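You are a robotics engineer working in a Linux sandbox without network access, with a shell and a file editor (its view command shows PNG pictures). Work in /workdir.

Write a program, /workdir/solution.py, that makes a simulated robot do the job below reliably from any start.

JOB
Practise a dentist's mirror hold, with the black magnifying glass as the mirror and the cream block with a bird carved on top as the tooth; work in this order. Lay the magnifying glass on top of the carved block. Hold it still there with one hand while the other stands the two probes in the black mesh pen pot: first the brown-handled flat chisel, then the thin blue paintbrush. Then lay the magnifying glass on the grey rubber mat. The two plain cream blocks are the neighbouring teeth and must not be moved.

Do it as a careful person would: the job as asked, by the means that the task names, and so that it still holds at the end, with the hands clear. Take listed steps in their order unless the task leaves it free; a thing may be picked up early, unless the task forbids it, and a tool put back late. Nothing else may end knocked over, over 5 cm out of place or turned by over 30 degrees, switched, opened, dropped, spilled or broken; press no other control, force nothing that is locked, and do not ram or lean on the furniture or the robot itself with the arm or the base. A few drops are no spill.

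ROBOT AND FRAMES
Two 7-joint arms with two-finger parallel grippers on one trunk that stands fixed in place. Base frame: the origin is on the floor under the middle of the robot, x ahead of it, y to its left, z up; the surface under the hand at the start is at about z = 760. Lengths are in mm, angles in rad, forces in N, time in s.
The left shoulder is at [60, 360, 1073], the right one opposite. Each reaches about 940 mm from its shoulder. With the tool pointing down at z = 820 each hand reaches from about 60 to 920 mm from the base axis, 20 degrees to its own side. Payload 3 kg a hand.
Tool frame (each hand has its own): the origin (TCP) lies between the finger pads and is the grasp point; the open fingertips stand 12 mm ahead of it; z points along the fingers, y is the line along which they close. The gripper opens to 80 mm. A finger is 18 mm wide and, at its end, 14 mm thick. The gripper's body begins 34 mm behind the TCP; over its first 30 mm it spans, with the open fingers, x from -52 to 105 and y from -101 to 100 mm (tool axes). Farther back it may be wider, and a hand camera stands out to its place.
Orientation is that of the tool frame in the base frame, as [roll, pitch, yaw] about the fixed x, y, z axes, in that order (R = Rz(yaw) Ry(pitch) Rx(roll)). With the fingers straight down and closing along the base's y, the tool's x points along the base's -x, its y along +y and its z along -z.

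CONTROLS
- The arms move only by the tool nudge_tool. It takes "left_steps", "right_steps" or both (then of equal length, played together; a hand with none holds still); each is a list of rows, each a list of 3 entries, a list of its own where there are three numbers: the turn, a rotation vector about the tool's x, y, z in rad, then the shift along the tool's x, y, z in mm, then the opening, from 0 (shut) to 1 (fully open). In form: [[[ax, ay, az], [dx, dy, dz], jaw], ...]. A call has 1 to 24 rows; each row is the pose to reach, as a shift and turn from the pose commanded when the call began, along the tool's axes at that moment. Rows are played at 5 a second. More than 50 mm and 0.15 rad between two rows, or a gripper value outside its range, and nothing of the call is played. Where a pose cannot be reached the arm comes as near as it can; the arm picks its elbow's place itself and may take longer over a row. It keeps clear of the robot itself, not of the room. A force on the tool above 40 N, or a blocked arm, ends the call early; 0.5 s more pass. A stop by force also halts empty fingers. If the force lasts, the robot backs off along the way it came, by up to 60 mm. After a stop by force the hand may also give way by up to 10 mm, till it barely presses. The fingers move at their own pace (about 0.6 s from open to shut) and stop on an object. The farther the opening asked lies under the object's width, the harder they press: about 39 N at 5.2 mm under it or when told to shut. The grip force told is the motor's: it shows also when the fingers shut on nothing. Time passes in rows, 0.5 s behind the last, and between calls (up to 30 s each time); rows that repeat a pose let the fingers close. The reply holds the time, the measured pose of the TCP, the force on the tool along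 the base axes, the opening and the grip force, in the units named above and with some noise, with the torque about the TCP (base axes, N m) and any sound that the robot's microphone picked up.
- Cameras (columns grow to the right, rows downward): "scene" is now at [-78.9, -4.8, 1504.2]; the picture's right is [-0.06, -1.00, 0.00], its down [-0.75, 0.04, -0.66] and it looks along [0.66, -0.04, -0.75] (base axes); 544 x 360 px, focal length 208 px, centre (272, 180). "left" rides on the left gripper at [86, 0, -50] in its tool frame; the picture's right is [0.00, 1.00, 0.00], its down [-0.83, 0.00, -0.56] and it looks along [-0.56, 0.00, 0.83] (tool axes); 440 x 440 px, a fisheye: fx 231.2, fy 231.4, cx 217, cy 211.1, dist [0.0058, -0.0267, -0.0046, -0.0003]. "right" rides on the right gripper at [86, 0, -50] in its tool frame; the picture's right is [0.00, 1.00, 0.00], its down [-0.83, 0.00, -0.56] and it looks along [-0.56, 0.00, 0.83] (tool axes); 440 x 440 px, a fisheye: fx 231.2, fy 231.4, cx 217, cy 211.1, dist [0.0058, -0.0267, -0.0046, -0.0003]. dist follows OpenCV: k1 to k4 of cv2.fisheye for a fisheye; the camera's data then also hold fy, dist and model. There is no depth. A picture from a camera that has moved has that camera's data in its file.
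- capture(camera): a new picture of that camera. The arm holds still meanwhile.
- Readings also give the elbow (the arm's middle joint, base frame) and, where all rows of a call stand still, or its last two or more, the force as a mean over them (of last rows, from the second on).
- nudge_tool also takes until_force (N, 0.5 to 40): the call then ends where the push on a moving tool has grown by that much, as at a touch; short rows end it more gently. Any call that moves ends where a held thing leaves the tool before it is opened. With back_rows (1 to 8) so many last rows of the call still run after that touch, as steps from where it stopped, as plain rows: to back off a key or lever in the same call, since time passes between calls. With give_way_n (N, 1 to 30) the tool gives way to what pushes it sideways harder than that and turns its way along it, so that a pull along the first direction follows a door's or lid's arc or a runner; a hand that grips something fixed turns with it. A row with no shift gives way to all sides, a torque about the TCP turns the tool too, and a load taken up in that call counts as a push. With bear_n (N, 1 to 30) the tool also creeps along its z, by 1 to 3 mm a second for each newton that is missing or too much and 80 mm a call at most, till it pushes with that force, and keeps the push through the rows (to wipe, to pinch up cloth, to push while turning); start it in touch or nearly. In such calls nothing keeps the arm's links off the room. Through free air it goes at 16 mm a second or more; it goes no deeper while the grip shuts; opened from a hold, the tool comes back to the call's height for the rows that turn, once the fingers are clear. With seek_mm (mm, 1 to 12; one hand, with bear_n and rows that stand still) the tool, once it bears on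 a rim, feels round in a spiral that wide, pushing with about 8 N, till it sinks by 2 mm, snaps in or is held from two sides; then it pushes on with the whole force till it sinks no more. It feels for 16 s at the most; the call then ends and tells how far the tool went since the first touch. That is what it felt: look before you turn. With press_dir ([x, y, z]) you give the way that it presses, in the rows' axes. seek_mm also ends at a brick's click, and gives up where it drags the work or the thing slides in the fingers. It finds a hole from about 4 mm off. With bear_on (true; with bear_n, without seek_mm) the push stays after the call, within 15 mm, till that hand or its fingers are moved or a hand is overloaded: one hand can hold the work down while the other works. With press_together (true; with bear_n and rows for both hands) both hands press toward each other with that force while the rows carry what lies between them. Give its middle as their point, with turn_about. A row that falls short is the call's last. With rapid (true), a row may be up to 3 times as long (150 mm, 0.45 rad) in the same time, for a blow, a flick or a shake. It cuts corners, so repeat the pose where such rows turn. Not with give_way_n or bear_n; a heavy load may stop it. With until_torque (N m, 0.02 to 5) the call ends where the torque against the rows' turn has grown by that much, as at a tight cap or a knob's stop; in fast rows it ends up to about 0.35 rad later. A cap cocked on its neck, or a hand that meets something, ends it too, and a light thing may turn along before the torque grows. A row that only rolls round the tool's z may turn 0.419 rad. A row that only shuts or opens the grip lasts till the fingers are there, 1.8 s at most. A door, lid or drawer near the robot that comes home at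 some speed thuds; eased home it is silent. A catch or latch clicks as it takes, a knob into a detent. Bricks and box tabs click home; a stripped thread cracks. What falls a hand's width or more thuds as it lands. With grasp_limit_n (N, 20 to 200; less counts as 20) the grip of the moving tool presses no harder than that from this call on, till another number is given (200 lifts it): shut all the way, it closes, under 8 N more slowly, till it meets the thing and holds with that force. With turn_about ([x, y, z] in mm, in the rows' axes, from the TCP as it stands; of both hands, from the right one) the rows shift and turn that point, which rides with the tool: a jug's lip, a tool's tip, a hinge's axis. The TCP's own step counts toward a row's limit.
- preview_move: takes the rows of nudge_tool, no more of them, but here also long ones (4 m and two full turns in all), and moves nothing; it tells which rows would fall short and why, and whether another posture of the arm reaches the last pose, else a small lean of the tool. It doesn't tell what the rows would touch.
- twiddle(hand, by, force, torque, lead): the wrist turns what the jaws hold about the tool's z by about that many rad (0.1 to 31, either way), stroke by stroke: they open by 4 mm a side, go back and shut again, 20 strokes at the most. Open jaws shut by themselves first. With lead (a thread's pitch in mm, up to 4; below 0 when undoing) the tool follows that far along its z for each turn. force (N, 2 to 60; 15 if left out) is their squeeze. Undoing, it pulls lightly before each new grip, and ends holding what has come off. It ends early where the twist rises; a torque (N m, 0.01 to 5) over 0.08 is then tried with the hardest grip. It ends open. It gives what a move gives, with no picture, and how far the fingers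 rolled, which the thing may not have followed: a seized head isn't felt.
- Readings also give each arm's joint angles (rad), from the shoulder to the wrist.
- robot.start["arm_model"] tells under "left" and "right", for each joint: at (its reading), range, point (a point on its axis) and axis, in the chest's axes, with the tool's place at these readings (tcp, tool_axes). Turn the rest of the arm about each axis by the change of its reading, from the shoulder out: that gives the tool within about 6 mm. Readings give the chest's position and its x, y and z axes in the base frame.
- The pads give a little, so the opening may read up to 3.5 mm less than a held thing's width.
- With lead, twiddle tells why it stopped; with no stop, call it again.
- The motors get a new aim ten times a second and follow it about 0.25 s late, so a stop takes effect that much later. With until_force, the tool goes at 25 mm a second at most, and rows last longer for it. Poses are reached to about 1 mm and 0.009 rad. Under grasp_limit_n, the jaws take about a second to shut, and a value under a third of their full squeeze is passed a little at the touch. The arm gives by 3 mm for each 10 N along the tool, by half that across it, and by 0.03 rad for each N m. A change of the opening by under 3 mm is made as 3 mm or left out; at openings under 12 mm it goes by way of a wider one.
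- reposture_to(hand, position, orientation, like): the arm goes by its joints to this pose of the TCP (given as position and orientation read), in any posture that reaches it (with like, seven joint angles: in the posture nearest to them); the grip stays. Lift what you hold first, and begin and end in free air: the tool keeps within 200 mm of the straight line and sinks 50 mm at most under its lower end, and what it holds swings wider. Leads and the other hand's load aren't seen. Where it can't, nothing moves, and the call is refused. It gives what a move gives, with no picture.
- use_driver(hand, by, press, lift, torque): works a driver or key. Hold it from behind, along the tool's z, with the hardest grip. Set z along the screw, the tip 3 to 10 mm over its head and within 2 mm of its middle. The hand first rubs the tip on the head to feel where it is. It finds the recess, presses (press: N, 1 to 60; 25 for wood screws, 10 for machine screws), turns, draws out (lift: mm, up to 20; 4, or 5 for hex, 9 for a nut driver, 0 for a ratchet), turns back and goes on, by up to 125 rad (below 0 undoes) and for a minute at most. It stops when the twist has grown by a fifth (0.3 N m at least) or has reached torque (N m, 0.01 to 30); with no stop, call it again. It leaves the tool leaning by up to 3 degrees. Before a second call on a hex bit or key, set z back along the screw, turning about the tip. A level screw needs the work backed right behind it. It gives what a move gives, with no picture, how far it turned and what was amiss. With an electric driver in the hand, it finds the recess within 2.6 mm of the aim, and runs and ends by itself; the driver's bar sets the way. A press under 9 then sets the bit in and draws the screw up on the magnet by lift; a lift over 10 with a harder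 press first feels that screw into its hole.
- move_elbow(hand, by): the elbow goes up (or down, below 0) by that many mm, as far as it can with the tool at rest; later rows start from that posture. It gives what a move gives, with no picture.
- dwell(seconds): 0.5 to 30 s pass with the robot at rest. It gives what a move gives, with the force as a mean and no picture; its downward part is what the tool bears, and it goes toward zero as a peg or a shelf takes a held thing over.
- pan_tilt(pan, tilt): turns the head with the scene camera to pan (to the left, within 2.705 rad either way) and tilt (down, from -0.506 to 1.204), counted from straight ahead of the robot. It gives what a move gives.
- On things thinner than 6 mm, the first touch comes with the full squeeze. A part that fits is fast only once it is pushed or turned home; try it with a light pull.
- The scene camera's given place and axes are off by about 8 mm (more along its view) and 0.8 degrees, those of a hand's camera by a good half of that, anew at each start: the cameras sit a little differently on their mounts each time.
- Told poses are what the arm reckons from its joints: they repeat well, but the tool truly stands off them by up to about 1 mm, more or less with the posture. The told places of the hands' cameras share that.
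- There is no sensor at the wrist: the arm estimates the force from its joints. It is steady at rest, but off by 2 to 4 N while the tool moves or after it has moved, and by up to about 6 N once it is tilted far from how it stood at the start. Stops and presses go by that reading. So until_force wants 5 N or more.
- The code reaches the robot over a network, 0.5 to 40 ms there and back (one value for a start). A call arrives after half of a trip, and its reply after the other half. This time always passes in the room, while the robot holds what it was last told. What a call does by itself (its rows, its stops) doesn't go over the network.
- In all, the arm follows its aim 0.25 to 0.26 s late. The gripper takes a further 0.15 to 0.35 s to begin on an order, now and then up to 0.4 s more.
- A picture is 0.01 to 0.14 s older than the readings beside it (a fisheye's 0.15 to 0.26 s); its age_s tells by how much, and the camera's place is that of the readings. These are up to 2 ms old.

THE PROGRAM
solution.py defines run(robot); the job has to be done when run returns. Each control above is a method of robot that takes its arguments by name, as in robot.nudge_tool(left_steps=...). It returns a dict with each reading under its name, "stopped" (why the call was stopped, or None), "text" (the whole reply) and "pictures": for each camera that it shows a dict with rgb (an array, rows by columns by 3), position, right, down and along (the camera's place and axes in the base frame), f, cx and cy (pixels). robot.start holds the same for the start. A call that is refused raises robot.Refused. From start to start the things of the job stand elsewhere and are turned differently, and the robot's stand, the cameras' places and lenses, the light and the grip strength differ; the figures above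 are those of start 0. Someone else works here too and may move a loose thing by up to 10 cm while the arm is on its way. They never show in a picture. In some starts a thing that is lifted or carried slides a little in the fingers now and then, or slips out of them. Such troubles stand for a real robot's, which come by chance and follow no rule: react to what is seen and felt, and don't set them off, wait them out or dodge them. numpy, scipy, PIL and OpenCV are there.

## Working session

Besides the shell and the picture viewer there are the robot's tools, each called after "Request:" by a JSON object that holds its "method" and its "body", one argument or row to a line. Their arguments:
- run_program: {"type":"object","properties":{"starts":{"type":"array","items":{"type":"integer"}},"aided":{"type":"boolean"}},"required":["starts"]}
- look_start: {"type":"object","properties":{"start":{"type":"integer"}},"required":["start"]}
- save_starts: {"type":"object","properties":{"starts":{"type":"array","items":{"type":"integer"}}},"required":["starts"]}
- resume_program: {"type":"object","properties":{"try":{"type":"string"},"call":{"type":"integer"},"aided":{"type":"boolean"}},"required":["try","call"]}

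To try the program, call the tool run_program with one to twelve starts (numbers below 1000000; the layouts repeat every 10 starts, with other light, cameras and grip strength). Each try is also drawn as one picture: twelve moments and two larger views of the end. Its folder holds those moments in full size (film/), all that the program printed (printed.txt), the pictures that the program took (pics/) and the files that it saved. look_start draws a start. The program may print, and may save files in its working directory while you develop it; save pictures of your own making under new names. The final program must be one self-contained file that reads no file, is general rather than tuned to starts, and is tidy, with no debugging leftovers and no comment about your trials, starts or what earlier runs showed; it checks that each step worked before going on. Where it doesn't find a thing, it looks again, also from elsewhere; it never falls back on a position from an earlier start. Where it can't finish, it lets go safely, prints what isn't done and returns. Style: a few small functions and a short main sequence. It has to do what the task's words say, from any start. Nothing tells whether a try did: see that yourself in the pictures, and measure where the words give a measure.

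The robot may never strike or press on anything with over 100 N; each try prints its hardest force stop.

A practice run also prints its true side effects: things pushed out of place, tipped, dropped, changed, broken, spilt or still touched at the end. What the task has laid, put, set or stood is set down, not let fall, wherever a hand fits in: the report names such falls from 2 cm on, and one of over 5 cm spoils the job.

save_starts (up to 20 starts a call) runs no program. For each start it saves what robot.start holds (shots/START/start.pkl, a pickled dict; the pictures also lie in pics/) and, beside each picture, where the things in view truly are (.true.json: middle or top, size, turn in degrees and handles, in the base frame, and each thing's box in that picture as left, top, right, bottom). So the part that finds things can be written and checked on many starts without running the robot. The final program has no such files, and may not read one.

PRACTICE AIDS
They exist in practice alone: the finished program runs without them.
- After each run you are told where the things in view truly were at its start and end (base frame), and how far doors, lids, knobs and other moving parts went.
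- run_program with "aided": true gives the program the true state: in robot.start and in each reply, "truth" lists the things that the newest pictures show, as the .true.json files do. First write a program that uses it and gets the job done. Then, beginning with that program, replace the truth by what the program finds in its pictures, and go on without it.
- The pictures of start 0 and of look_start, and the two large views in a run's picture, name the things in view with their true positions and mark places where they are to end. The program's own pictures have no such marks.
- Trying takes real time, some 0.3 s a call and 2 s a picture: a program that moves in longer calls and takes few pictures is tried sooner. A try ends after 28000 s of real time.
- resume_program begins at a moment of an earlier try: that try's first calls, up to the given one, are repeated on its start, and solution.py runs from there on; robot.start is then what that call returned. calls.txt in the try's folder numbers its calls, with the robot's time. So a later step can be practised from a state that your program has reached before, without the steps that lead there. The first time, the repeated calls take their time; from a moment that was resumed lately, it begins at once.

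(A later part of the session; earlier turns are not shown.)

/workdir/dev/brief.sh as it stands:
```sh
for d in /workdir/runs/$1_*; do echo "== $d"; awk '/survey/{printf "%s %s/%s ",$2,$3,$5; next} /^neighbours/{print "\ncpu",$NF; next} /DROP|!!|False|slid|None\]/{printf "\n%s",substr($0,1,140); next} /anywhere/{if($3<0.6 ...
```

Request:
{"method": "run_program", "body": {
  "starts": [40,44,46,43,42],
  "aided": true
}}

```text
start 40: the program ran to its end; ended at 311 s after 252 calls; force stops 0; side effects: none; picture: runs/026_start40/film.png
truly, at the start (base frame, mm): magnifying glass middle [379.0, -279.0, 769.0], turned 96.0 degrees; carved bird block middle [433.0, -74.0, 791.0], turned -70.0 degrees; flat chisel middle [509.0, 71.0, 771.0], turned -25.0 degrees; pen pot middle [419.0, 201.0, 809.0], turned -170.0 degrees; art brush middle [210.0, 317.0, 765.0], turned -97.0 degrees; rubber carving mat middle [530.0, -285.0, 761.0], turned -87.0 degrees; plain basswood block middle [680.0, 50.0, 791.0], turned -90.0 degrees; plain basswood block middle [592.0, -141.0, 791.0], turned -21.0 degrees; eraser middle [680.0, -330.0, 766.0], turned -70.0 degrees; pencil middle [736.0, -220.0, 764.0], turned -87.0 degrees; source knob middle [632.0, -489.0, 822.0], turned to 0.0 degrees (shut 0.0, open 70.0); pencil middle [765.0, -220.0, 764.0], turned -92.0 degrees; pencil middle [794.0, -221.0, 764.0], turned -97.0 degrees; sanding block middle [515.0, 385.0, 775.0], turned -10.0 degrees; amplifier middle [650.0, -500.0, 787.0], turned -90.0 degrees; volume knob middle [635.0, -545.0, 822.0], turned to 0.0 degrees (shut 0.0, open 270.0)
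truly, at the end (base frame, mm): magnifying glass middle [526.0, -289.0, 772.0], turned 47.0 degrees; carved bird block middle [433.0, -74.0, 791.0], turned -70.0 degrees; flat chisel middle [415.0, 202.0, 828.0], turned -24.0 degrees; pen pot middle [419.0, 201.0, 809.0], turned -169.0 degrees; art brush middle [401.0, 227.0, 860.0], turned 147.0 degrees; rubber carving mat middle [530.0, -285.0, 761.0], turned -87.0 degrees; plain basswood block middle [680.0, 50.0, 791.0], turned -90.0 degrees; plain basswood block middle [592.0, -141.0, 791.0], turned -21.0 degrees; sanding block middle [515.0, 385.0, 775.0], turned -10.0 degrees; source knob middle [632.0, -489.0, 822.0], turned to 0.0 degrees (shut 0.0, open 70.0); volume knob middle [635.0, -545.0, 822.0], turned to 0.0 degrees (shut 0.0, open 270.0); wide gouge middle [490.0, 555.0, 776.0], turned -88.0 degrees; narrow gouge middle [532.0, 555.0, 776.0], turned -92.0 degrees; amplifier middle [650.0, -500.0, 787.0], turned -90.0 degrees; speaker plug middle [677.0, -552.0, 826.0], turned -90.0 degrees; tool tray middle [535.0, 555.0, 771.0], turned -90.0 degrees
truly, parts that move: source knob turns from 0 (shut) to 70 (open) degrees: 0 at the start, 0 to 0 on the way, 0 at the end; volume knob turns from 0 (shut) to 270 (open) degrees: 0 at the start, 0 to 0 on the way, 0 at the end; space bar slides from 0 (shut) to 3 (open) mm: -0 at the start, -0 to -0 on the way, -0 at the end; alt key slides from 0 (shut) to 3 (open) mm: -0 at the start, -0 to -0 on the way, -0 at the end; letter b key slides from 0 (shut) to 3 (open) mm: -0 at the start, -0 to -0 on the way, -0 at the end; letter v key slides from 0 (shut) to 3 (open) mm: -0 at the start, -0 to -0 on the way, -0 at the end; letter n key slides from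 0 (shut) to 3 (open) mm: -0 at the start, -0 to -0 on the way, -0 at the end; letter c key slides from 0 (shut) to 3 (open) mm: -0 at the start, -0 to -0 on the way, -0 at the end
The job is done.

start 44: the program ran to its end; ended at 260 s after 201 calls; force stops 0; side effects: none; picture: runs/026_start44/film.png
truly, at the start (base frame, mm): magnifying glass middle [420.0, -435.0, 769.0], turned 112.0 degrees; carved bird block middle [570.0, -79.0, 791.0], turned -112.0 degrees; flat chisel middle [609.0, 71.0, 771.0], turned -25.0 degrees; pen pot middle [333.0, 322.0, 809.0], turned 128.0 degrees; art brush middle [465.0, 34.0, 765.0], turned -79.0 degrees; rubber carving mat middle [617.0, -302.0, 761.0], turned 103.0 degrees; plain basswood block middle [644.0, 204.0, 791.0], turned 135.0 degrees; plain basswood block middle [745.0, -141.0, 791.0], turned -102.0 degrees; sanding block middle [615.0, 385.0, 775.0], turned -10.0 degrees; amplifier power switch middle [729.0, -439.0, 823.0], turned to -22.0 degrees (shut -22.0, open 22.0)
truly, at the end (base frame, mm): magnifying glass middle [607.0, -298.0, 772.0], turned -33.0 degrees; carved bird block middle [570.0, -79.0, 791.0], turned -112.0 degrees; flat chisel middle [314.0, 326.0, 837.0], turned -2.0 degrees; pen pot middle [333.0, 322.0, 809.0], turned 128.0 degrees; art brush middle [304.0, 311.0, 859.0], turned -177.0 degrees; rubber carving mat middle [617.0, -302.0, 761.0], turned 103.0 degrees; plain basswood block middle [644.0, 204.0, 791.0], turned 135.0 degrees; plain basswood block middle [745.0, -141.0, 791.0], turned -102.0 degrees; sanding block middle [615.0, 385.0, 775.0], turned -10.0 degrees; wide gouge middle [590.0, 555.0, 776.0], turned -88.0 degrees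; source knob middle [732.0, -489.0, 822.0], turned to 0.0 degrees (shut 0.0, open 70.0); narrow gouge middle [632.0, 555.0, 776.0], turned -92.0 degrees; tool tray middle [635.0, 555.0, 771.0], turned -90.0 degrees; volume knob middle [735.0, -545.0, 822.0], turned to 0.0 degrees (shut 0.0, open 270.0); amplifier middle [750.0, -500.0, 787.0], turned -90.0 degrees
truly, parts that move: amplifier power switch turns from -22 (shut) to 22 (open) degrees: -22 at the start, -22 to -22 on the way, -22 at the end; alt key slides from 0 (shut) to 3 (open) mm: -0 at the start, -0 to -0 on the way, -0 at the end; function key slides from 0 (shut) to 3 (open) mm: -0 at the start, -0 to -0 on the way, -0 at the end; control key slides from 0 (shut) to 3 (open) mm: -0 at the start, -0 to -0 on the way, -0 at the end; space bar slides from 0 (shut) to 3 (open) mm: -0 at the start, -0 to -0 on the way, -0 at the end; letter x key slides from 0 (shut) to 3 (open) mm: -0 at the start, -0 to -0 on the way, -0 at the end; letter z key slides from 0 (shut) to 3 (open) mm: -0 at the start, -0 to -0 on the way, -0 at the end; letter c key slides from 0 (shut) to 3 (open) mm: -0 at the start, -0 to -0 on the way, -0 at the end
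The job is done.

start 46: the program ran to its end; ended at 257 s after 200 calls; force stops 0; side effects: none; picture: runs/026_start46/film.png
truly, at the start (base frame, mm): magnifying glass middle [274.0, -140.0, 769.0], turned 123.0 degrees; carved bird block middle [465.0, -59.0, 791.0], turned -145.0 degrees; flat chisel middle [509.0, 71.0, 771.0], turned -25.0 degrees; pen pot middle [359.0, 316.0, 809.0], turned 73.0 degrees; art brush middle [362.0, 131.0, 765.0], turned -80.0 degrees; rubber carving mat middle [530.0, -285.0, 761.0], turned -87.0 degrees; plain basswood block middle [680.0, 50.0, 791.0], turned -90.0 degrees; plain basswood block middle [639.0, -133.0, 791.0], turned 49.0 degrees; sanding block middle [515.0, 385.0, 775.0], turned -10.0 degrees; amplifier power switch middle [629.0, -439.0, 823.0], turned to -22.0 degrees (shut -22.0, open 22.0); control key middle [715.0, 362.0, 776.0], slid to -0.0 (shut 0.0, open 3.0); function key middle [727.0, 342.0, 776.0], slid to -0.0 (shut 0.0, open 3.0); alt key middle [740.0, 322.0, 776.0], slid to -0.0 (shut 0.0, open 3.0); shift key middle [736.0, 364.0, 778.0], slid to -0.0 (shut 0.0, open 3.0); letter z key middle [752.0, 338.0, 778.0], slid to -0.0 (shut 0.0, open 3.0)
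truly, at the end (base frame, mm): magnifying glass middle [523.0, -283.0, 772.0], turned -42.0 degrees; carved bird block middle [465.0, -59.0, 791.0], turned -145.0 degrees; flat chisel middle [364.0, 313.0, 827.0], turned 173.0 degrees; pen pot middle [359.0, 316.0, 809.0], turned 73.0 degrees; art brush middle [330.0, 304.0, 860.0], turned -130.0 degrees; rubber carving mat middle [530.0, -285.0, 761.0], turned -87.0 degrees; plain basswood block middle [680.0, 50.0, 791.0], turned -90.0 degrees; plain basswood block middle [639.0, -133.0, 791.0], turned 49.0 degrees; sanding block middle [515.0, 385.0, 775.0], turned -10.0 degrees; source knob middle [632.0, -489.0, 822.0], turned to 0.0 degrees (shut 0.0, open 70.0); volume knob middle [635.0, -545.0, 822.0], turned to 0.0 degrees (shut 0.0, open 270.0); wide gouge middle [490.0, 555.0, 776.0], turned -88.0 degrees; narrow gouge middle [532.0, 555.0, 776.0], turned -92.0 degrees; amplifier middle [650.0, -500.0, 787.0], turned -90.0 degrees; speaker plug middle [677.0, -552.0, 826.0], turned -90.0 degrees; tool tray middle [535.0, 555.0, 771.0], turned -90.0 degrees
truly, parts that move: amplifier power switch turns from -22 (shut) to 22 (open) degrees: -22 at the start, -22 to -22 on the way, -22 at the end; control key slides from 0 (shut) to 3 (open) mm: -0 at the start, -0 to -0 on the way, -0 at the end; function key slides from 0 (shut) to 3 (open) mm: -0 at the start, -0 to -0 on the way, -0 at the end; alt key slides from 0 (shut) to 3 (open) mm: -0 at the start, -0 to -0 on the way, -0 at the end; shift key slides from 0 (shut) to 3 (open) mm: -0 at the start, -0 to -0 on the way, -0 at the end; letter z key slides from 0 (shut) to 3 (open) mm: -0 at the start, -0 to -0 on the way, -0 at the end; space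 bar slides from 0 (shut) to 3 (open) mm: -0 at the start, -0 to -0 on the way, -0 at the end; letter b key slides from 0 (shut) to 3 (open) mm: -0 at the start, -0 to -0 on the way, -0 at the end
The job is done.

start 43: the program ran to its end; ended at 274 s after 219 calls; force stops 0; side effects: none; picture: runs/026_start43/film.png
truly, at the start (base frame, mm): magnifying glass middle [364.0, -72.0, 769.0], turned -22.0 degrees; carved bird block middle [570.0, -87.0, 791.0], turned -180.0 degrees; flat chisel middle [609.0, 21.0, 771.0], turned -25.0 degrees; pen pot middle [441.0, 298.0, 809.0], turned 25.0 degrees; art brush middle [391.0, 100.0, 765.0], turned -31.0 degrees; rubber carving mat middle [630.0, -335.0, 761.0], turned -87.0 degrees; plain basswood block middle [694.0, 155.0, 791.0], turned 1.0 degrees; plain basswood block middle [740.0, -202.0, 791.0], turned 175.0 degrees; sanding block middle [615.0, 335.0, 775.0], turned -10.0 degrees; control key middle [815.0, 312.0, 776.0], slid to -0.0 (shut 0.0, open 3.0); wide gouge middle [590.0, 505.0, 776.0], turned -88.0 degrees; function key middle [827.0, 292.0, 776.0], slid to -0.0 (shut 0.0, open 3.0); narrow gouge middle [632.0, 505.0, 776.0], turned -92.0 degrees; shift key middle [836.0, 314.0, 778.0], slid to -0.0 (shut 0.0, open 3.0); alt key middle [840.0, 272.0, 776.0], slid to -0.0 (shut 0.0, open 3.0); caps lock key middle [849.0, 328.0, 779.0], slid to -0.0 (shut 0.0, open 3.0)
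truly, at the end (base frame, mm): magnifying glass middle [626.0, -341.0, 772.0], turned 49.0 degrees; carved bird block middle [570.0, -87.0, 791.0], turned -179.0 degrees; flat chisel middle [445.0, 295.0, 827.0], turned 144.0 degrees; pen pot middle [441.0, 298.0, 809.0], turned 25.0 degrees; art brush middle [414.0, 315.0, 860.0], turned 176.0 degrees; rubber carving mat middle [630.0, -335.0, 761.0], turned -87.0 degrees; plain basswood block middle [694.0, 155.0, 791.0], turned 1.0 degrees; plain basswood block middle [740.0, -202.0, 791.0], turned 175.0 degrees; sanding block middle [615.0, 335.0, 775.0], turned -10.0 degrees; wide gouge middle [590.0, 505.0, 776.0], turned -88.0 degrees; narrow gouge middle [632.0, 505.0, 776.0], turned -92.0 degrees; tool tray middle [635.0, 505.0, 771.0], turned -90.0 degrees; source knob middle [732.0, -539.0, 822.0], turned to 0.0 degrees (shut 0.0, open 70.0); volume knob middle [735.0, -595.0, 822.0], turned to 0.0 degrees (shut 0.0, open 270.0)
truly, parts that move: control key slides from 0 (shut) to 3 (open) mm: -0 at the start, -0 to -0 on the way, -0 at the end; function key slides from 0 (shut) to 3 (open) mm: -0 at the start, -0 to -0 on the way, -0 at the end; shift key slides from 0 (shut) to 3 (open) mm: -0 at the start, -0 to -0 on the way, -0 at the end; alt key slides from 0 (shut) to 3 (open) mm: -0 at the start, -0 to -0 on the way, -0 at the end; caps lock key slides from 0 (shut) to 3 (open) mm: -0 at the start, -0 to -0 on the way, -0 at the end; letter z key slides from 0 (shut) to 3 (open) mm: -0 at the start, -0 to -0 on the way, -0 at the end; letter x key slides from 0 (shut) to 3 (open) mm: -0 at the start, -0 to -0 on the way, -0 at the end; space bar slides from 0 (shut) to 3 (open) mm: -0 at the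 start, -0 to -0 on the way, -0 at the end
The job is done.

start 42: the program ran to its end; ended at 261 s after 201 calls; force stops 0; side effects: none; picture: runs/026_start42/film.png
truly, at the start (base frame, mm): magnifying glass middle [324.0, -206.0, 769.0], turned 103.0 degrees; carved bird block middle [568.0, -98.0, 791.0], turned 87.0 degrees; flat chisel middle [609.0, 121.0, 771.0], turned -25.0 degrees; pen pot middle [321.0, 378.0, 809.0], turned -92.0 degrees; art brush middle [449.0, 8.0, 765.0], turned 108.0 degrees; rubber carving mat middle [538.0, -284.0, 761.0], turned -82.0 degrees; plain basswood block middle [780.0, 100.0, 791.0], turned -90.0 degrees; plain basswood block middle [696.0, -92.0, 791.0], turned 23.0 degrees; amplifier power switch middle [729.0, -389.0, 823.0], turned to -22.0 degrees (shut -22.0, open 22.0); source knob middle [732.0, -439.0, 822.0], turned to 0.0 degrees (shut 0.0, open 70.0); volume knob middle [735.0, -495.0, 822.0], turned to 0.0 degrees (shut 0.0, open 270.0); amplifier middle [750.0, -450.0, 787.0], turned -90.0 degrees; speaker plug middle [777.0, -503.0, 826.0], turned -90.0 degrees; eraser middle [780.0, -280.0, 766.0], turned -70.0 degrees; sanding block middle [615.0, 435.0, 775.0], turned -10.0 degrees; pencil middle [836.0, -171.0, 764.0], turned -87.0 degrees
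truly, at the end (base frame, mm): magnifying glass middle [532.0, -281.0, 772.0], turned -39.0 degrees; carved bird block middle [568.0, -98.0, 791.0], turned 87.0 degrees; flat chisel middle [303.0, 372.0, 837.0], turned 17.0 degrees; pen pot middle [321.0, 378.0, 809.0], turned -93.0 degrees; art brush middle [302.0, 353.0, 858.0], turned -143.0 degrees; rubber carving mat middle [538.0, -284.0, 761.0], turned -82.0 degrees; plain basswood block middle [780.0, 100.0, 791.0], turned -90.0 degrees; plain basswood block middle [696.0, -92.0, 791.0], turned 23.0 degrees; sanding block middle [615.0, 435.0, 775.0], turned -10.0 degrees; source knob middle [732.0, -439.0, 822.0], turned to 0.0 degrees (shut 0.0, open 70.0); volume knob middle [735.0, -495.0, 822.0], turned to 0.0 degrees (shut 0.0, open 270.0); wide gouge middle [590.0, 605.0, 776.0], turned -88.0 degrees; amplifier middle [750.0, -450.0, 787.0], turned -90.0 degrees; narrow gouge middle [632.0, 605.0, 776.0], turned -92.0 degrees; speaker plug middle [777.0, -503.0, 826.0], turned -90.0 degrees; tool tray middle [635.0, 605.0, 771.0], turned -90.0 degrees
truly, parts that move: amplifier power switch turns from -22 (shut) to 22 (open) degrees: -22 at the start, -22 to -22 on the way, -22 at the end; source knob turns from 0 (shut) to 70 (open) degrees: 0 at the start, 0 to 0 on the way, 0 at the end; volume knob turns from 0 (shut) to 270 (open) degrees: 0 at the start, 0 to 0 on the way, 0 at the end; space bar slides from 0 (shut) to 3 (open) mm: -0 at the start, -0 to -0 on the way, -0 at the end; alt key slides from 0 (shut) to 3 (open) mm: -0 at the start, -0 to -0 on the way, -0 at the end; control key slides from 0 (shut) to 3 (open) mm: -0 at the start, -0 to -0 on the way, -0 at the end; function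 key slides from 0 (shut) to 3 (open) mm: -0 at the start, -0 to -0 on the way, -0 at the end; top desk drawer unit drawer slides from 0 (shut) to 455 (open) mm: 0 at the start, 0 to 0 on the way, 0 at the end
The job is done.
```

```bash
cd /workdir && sh dev/brief.sh 026; echo; cat runs/026_start40/dbg.txt | cut -c1-130 | tail -60
```

```text
== /workdir/runs/026_start40
tooth 0.78/0.72 pot 0.74/0.24 mat 0.91/0.61 glass 0.83/0.41 chisel 0.74/0.50 brush 0.83/0.41 
   !! unreachable left brush 107 31.4
put right brush [None] True t 98.4 w 79.9 #15 [410. 120. 764.] 
   plan cost 1.6 gap 11.9 by 104 heading -179
cpu 49
== /workdir/runs/026_start42
tooth 0.78/0.74 pot 0.78/0.21 mat 0.93/0.11 glass 0.68/0.43 chisel 0.62/0.24 brush 0.83/0.39 
   check take glass 0.25 #20 off 3
cpu 46
== /workdir/runs/026_start43
tooth 0.78/0.77 pot 0.80/0.27 mat 0.93/0.20 glass 0.84/0.45 chisel 0.56/0.35 brush 0.86/0.41 
take right glass [] False t 64.8 w 80.0 #11 [ 396. -144.  769.] err [ 8. -3.  0.] yaw -2
   slid chisel #28 [ 5.4 -2.  -1.7] 6.3 err [ 3. -3. -2.] yaw 0
cpu 47
== /workdir/runs/026_start44
tooth 0.76/0.73 pot 0.79/0.26 mat 0.93/0.19 glass 0.85/0.47 chisel 0.59/0.35 brush 0.84/0.35 
   plan cost 1.5 gap 10.7 by 14 heading 168
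   slid glass #42 [ 1.7  1.1 -1.2] 7.2 err [-0.  0. -1.] yaw 0
   anywhere glass 0.61 [ 610. -297.  772.] err [3. 1. 0.] yaw -1
cpu 45
== /workdir/runs/026_start46
tooth 0.73/0.73 pot 0.64/0.27 mat 0.92/0.57 glass 0.79/0.43 chisel 0.68/0.58 brush 0.85/0.35 
   check put pot -0.03 #25 off 0
   slid chisel #26 [ 0.6 -0.9  2.8] 4.3 err [ 2. -0. -1.] yaw 1
   plan cost 2.3 gap 10.5 by 52 heading -140
cpu 46

   anywhere brush 1.03 [412. 120. 764.] err [ 0. -1. -0.] yaw 0
seek right brush [] None t 104.6 w 79.9 #17 [412. 120. 764.] err [ 0. -1. -0.] yaw 0
   plan cost 3.0 gap 19.6 by 19 heading 137
   plan cost 0.0 gap 38.9 by 129 heading 95
   plan cost 0.0 gap 104.7 by 108 heading 95
   tracked glass 0.70 [ 379. -280.  769.] err [ 0. -1.  0.] yaw 1
   tracked glass 0.61 [ 380. -280.  769.] err [ 1. -1.  0.] yaw 0
   check take glass 0.55 #20 off 7
take right glass [] True t 124.7 w 16.7 #20 [ 380. -280.  769.] err [ 1. -1.  0.] yaw 0
   plan cost 0.0 gap 44.0 by 51 heading 90
   check put tooth 0.35 #22 off 5
   check put tooth 0.13 #23 off 4
   touch 6.5 above
put right glass ['tooth'] True t 140.3 w 79.7 #23 [ 434. -103.  830.] 
   anywhere glass 0.93 [ 435. -105.  830.] err [ 1. -2.  0.] yaw 0
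seek right glass [] None t 147.5 w 79.7 #25 [ 435. -105.  830.] err [ 1. -2.  0.] yaw 0
   plan cost 0.0 gap 48.2 by 56 heading 90
   tracked glass 0.51 [ 435. -106.  830.] err [ 1. -3.  0.] yaw -0
   tracked glass 0.50 [ 435. -107.  830.] err [ 1. -4.  0.] yaw 0
   check take glass 0.41 #28 off 10
take right glass [] True t 159.6 w 24.4 #28 [ 435. -107.  830.] err [ 1. -4.  0.] yaw 0
   plan cost 2.3 gap 13.9 by 34 heading 143
   tracked chisel 0.56 [508.  72. 770.] err [-1.  1. -0.] yaw 1
   tracked chisel 0.65 [508.  72. 770.] err [-1.  1. -0.] yaw -0
   check take chisel 0.50 #31 off 1
take left chisel [] True t 176.9 w 20.5 #31 [508.  72. 770.] err [-1.  1. -0.] yaw -0
   plan cost 1.6 gap 11.9 by 104 heading -179
   check put pot 0.00 #33 off 0
   check put pot 0.00 #34 off 0
   check put pot 0.37 #35 off 7
   touch 11.9 above
put left chisel ['pot'] True t 198.8 w 80.0 #35 [413. 199. 838.] 
   anywhere chisel 0.84 [416. 201. 832.] err [ 1. -1.  4.] yaw -5
seek left chisel [] None t 209.0 w 80.0 #37 [416. 201. 832.] err [ 1. -1.  4.] yaw -5
   plan cost 0.0 gap 21.6 by 41 heading -157
   tracked brush 0.79 [412. 122. 764.] err [-0.  1. -0.] yaw 0
   tracked brush 0.79 [412. 122. 764.] err [-0.  1. -0.] yaw 0
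   check take brush 0.73 #40 off 0
take left brush [] True t 224.8 w 7.1 #40 [412. 122. 764.] err [-0.  1. -0.] yaw 0
   plan cost 2.6 gap 14.8 by 127 heading 140
   check put pot 0.22 #42 off 3
   check put pot 0.33 #43 off 5
   check put pot 0.33 #44 off 2
   touch 9.1 above
put left brush ['pot'] True t 250.9 w 80.0 #44 [425. 223. 875.] 
   anywhere brush 0.95 [402. 228. 858.] err [ 1.  1. -2.] yaw 0
seek left brush [] None t 261.0 w 80.0 #46 [402. 228. 858.] err [ 1.  1. -2.] yaw 0
   plan cost 0.0 gap 44.4 by 52 heading 90
   tracked glass 0.56 [ 435. -106.  830.] err [-0. -4.  0.] yaw -0
   tracked glass 0.56 [ 435. -106.  830.] err [ 0. -4.  0.] yaw -1
   check take glass 0.46 #49 off 6
take right glass [] True t 279.3 w 16.7 #49 [ 435. -106.  830.] err [ 0. -4.  0.] yaw -1
   plan cost 2.8 gap 27.4 by 39 heading 47
   check put mat 0.60 #51 off 0
   check put mat 0.69 #52 off 1
   touch 7.9 above
put right glass ['mat'] True t 297.6 w 79.7 #52 [ 523. -293.  772.] 
   anywhere glass 0.71 [ 524. -293.  772.] err [-2. -4.  0.] yaw 1
seek right glass [] None t 305.3 w 79.7 #54 [ 524. -293.  772.] err [-2. -4.  0.] yaw 1
neighbours [[593.0, -142.0], [593.0, -142.0], [593.0, -142.0], [593.0, -142.0], [593.0, -143.0], [593.0, -143.0], [680.0, 50.0], [
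```

```bash
cd /workdir && head -32 runs/026_start40/dbg.txt | cut -c1-130; cat runs/026_start40/printed.txt | tail -5
```

```text
   survey tooth 0.78 next 0.72 err [160. -68.   0.] yaw -41
   survey pot 0.74 next 0.24 err [0. 2. 0.] yaw 171
   survey mat 0.91 next 0.61 err [-1. -1.  0.] yaw -1
   survey glass 0.83 next 0.41 err [ 1. -3.  0.] yaw -1
   survey chisel 0.74 next 0.50 err [-0.  1. -0.] yaw 0
   survey brush 0.83 next 0.41 err [-1.  3. -0.] yaw -1
   !! unreachable left brush 107 31.4
   plan cost 0.6 gap 69.8 by 257 heading -86
   tracked brush 0.78 [211. 318. 764.] err [ 1.  1. -0.] yaw 0
   tracked brush 0.75 [211. 317. 764.] err [ 1. -0. -0.] yaw 0
   check take brush 0.74 #12 off 1
take right brush [] True t 77.0 w 7.0 #12 [211. 317. 764.] err [ 1. -0. -0.] yaw 0
   plan cost 3.4 gap 18.4 by 42 heading -157
   touch 6.7 above
put right brush [None] True t 98.4 w 79.9 #15 [410. 120. 764.] 
   anywhere brush 1.03 [412. 120. 764.] err [ 0. -1. -0.] yaw 0
seek right brush [] None t 104.6 w 79.9 #17 [412. 120. 764.] err [ 0. -1. -0.] yaw 0
   plan cost 3.0 gap 19.6 by 19 heading 137
   plan cost 0.0 gap 38.9 by 129 heading 95
   plan cost 0.0 gap 104.7 by 108 heading 95
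   tracked glass 0.70 [ 379. -280.  769.] err [ 0. -1.  0.] yaw 1
   tracked glass 0.61 [ 380. -280.  769.] err [ 1. -1.  0.] yaw 0
   check take glass 0.55 #20 off 7
take right glass [] True t 124.7 w 16.7 #20 [ 380. -280.  769.] err [ 1. -1.  0.] yaw 0
   plan cost 0.0 gap 44.0 by 51 heading 90
   check put tooth 0.35 #22 off 5
   check put tooth 0.13 #23 off 4
   touch 6.5 above
put right glass ['tooth'] True t 140.3 w 79.7 #23 [ 434. -103.  830.] 
   anywhere glass 0.93 [ 435. -105.  830.] err [ 1. -2.  0.] yaw 0
seek right glass [] None t 147.5 w 79.7 #25 [ 435. -105.  830.] err [ 1. -2.  0.] yaw 0
   plan cost 0.0 gap 48.2 by 56 heading 90
The job is done.
```

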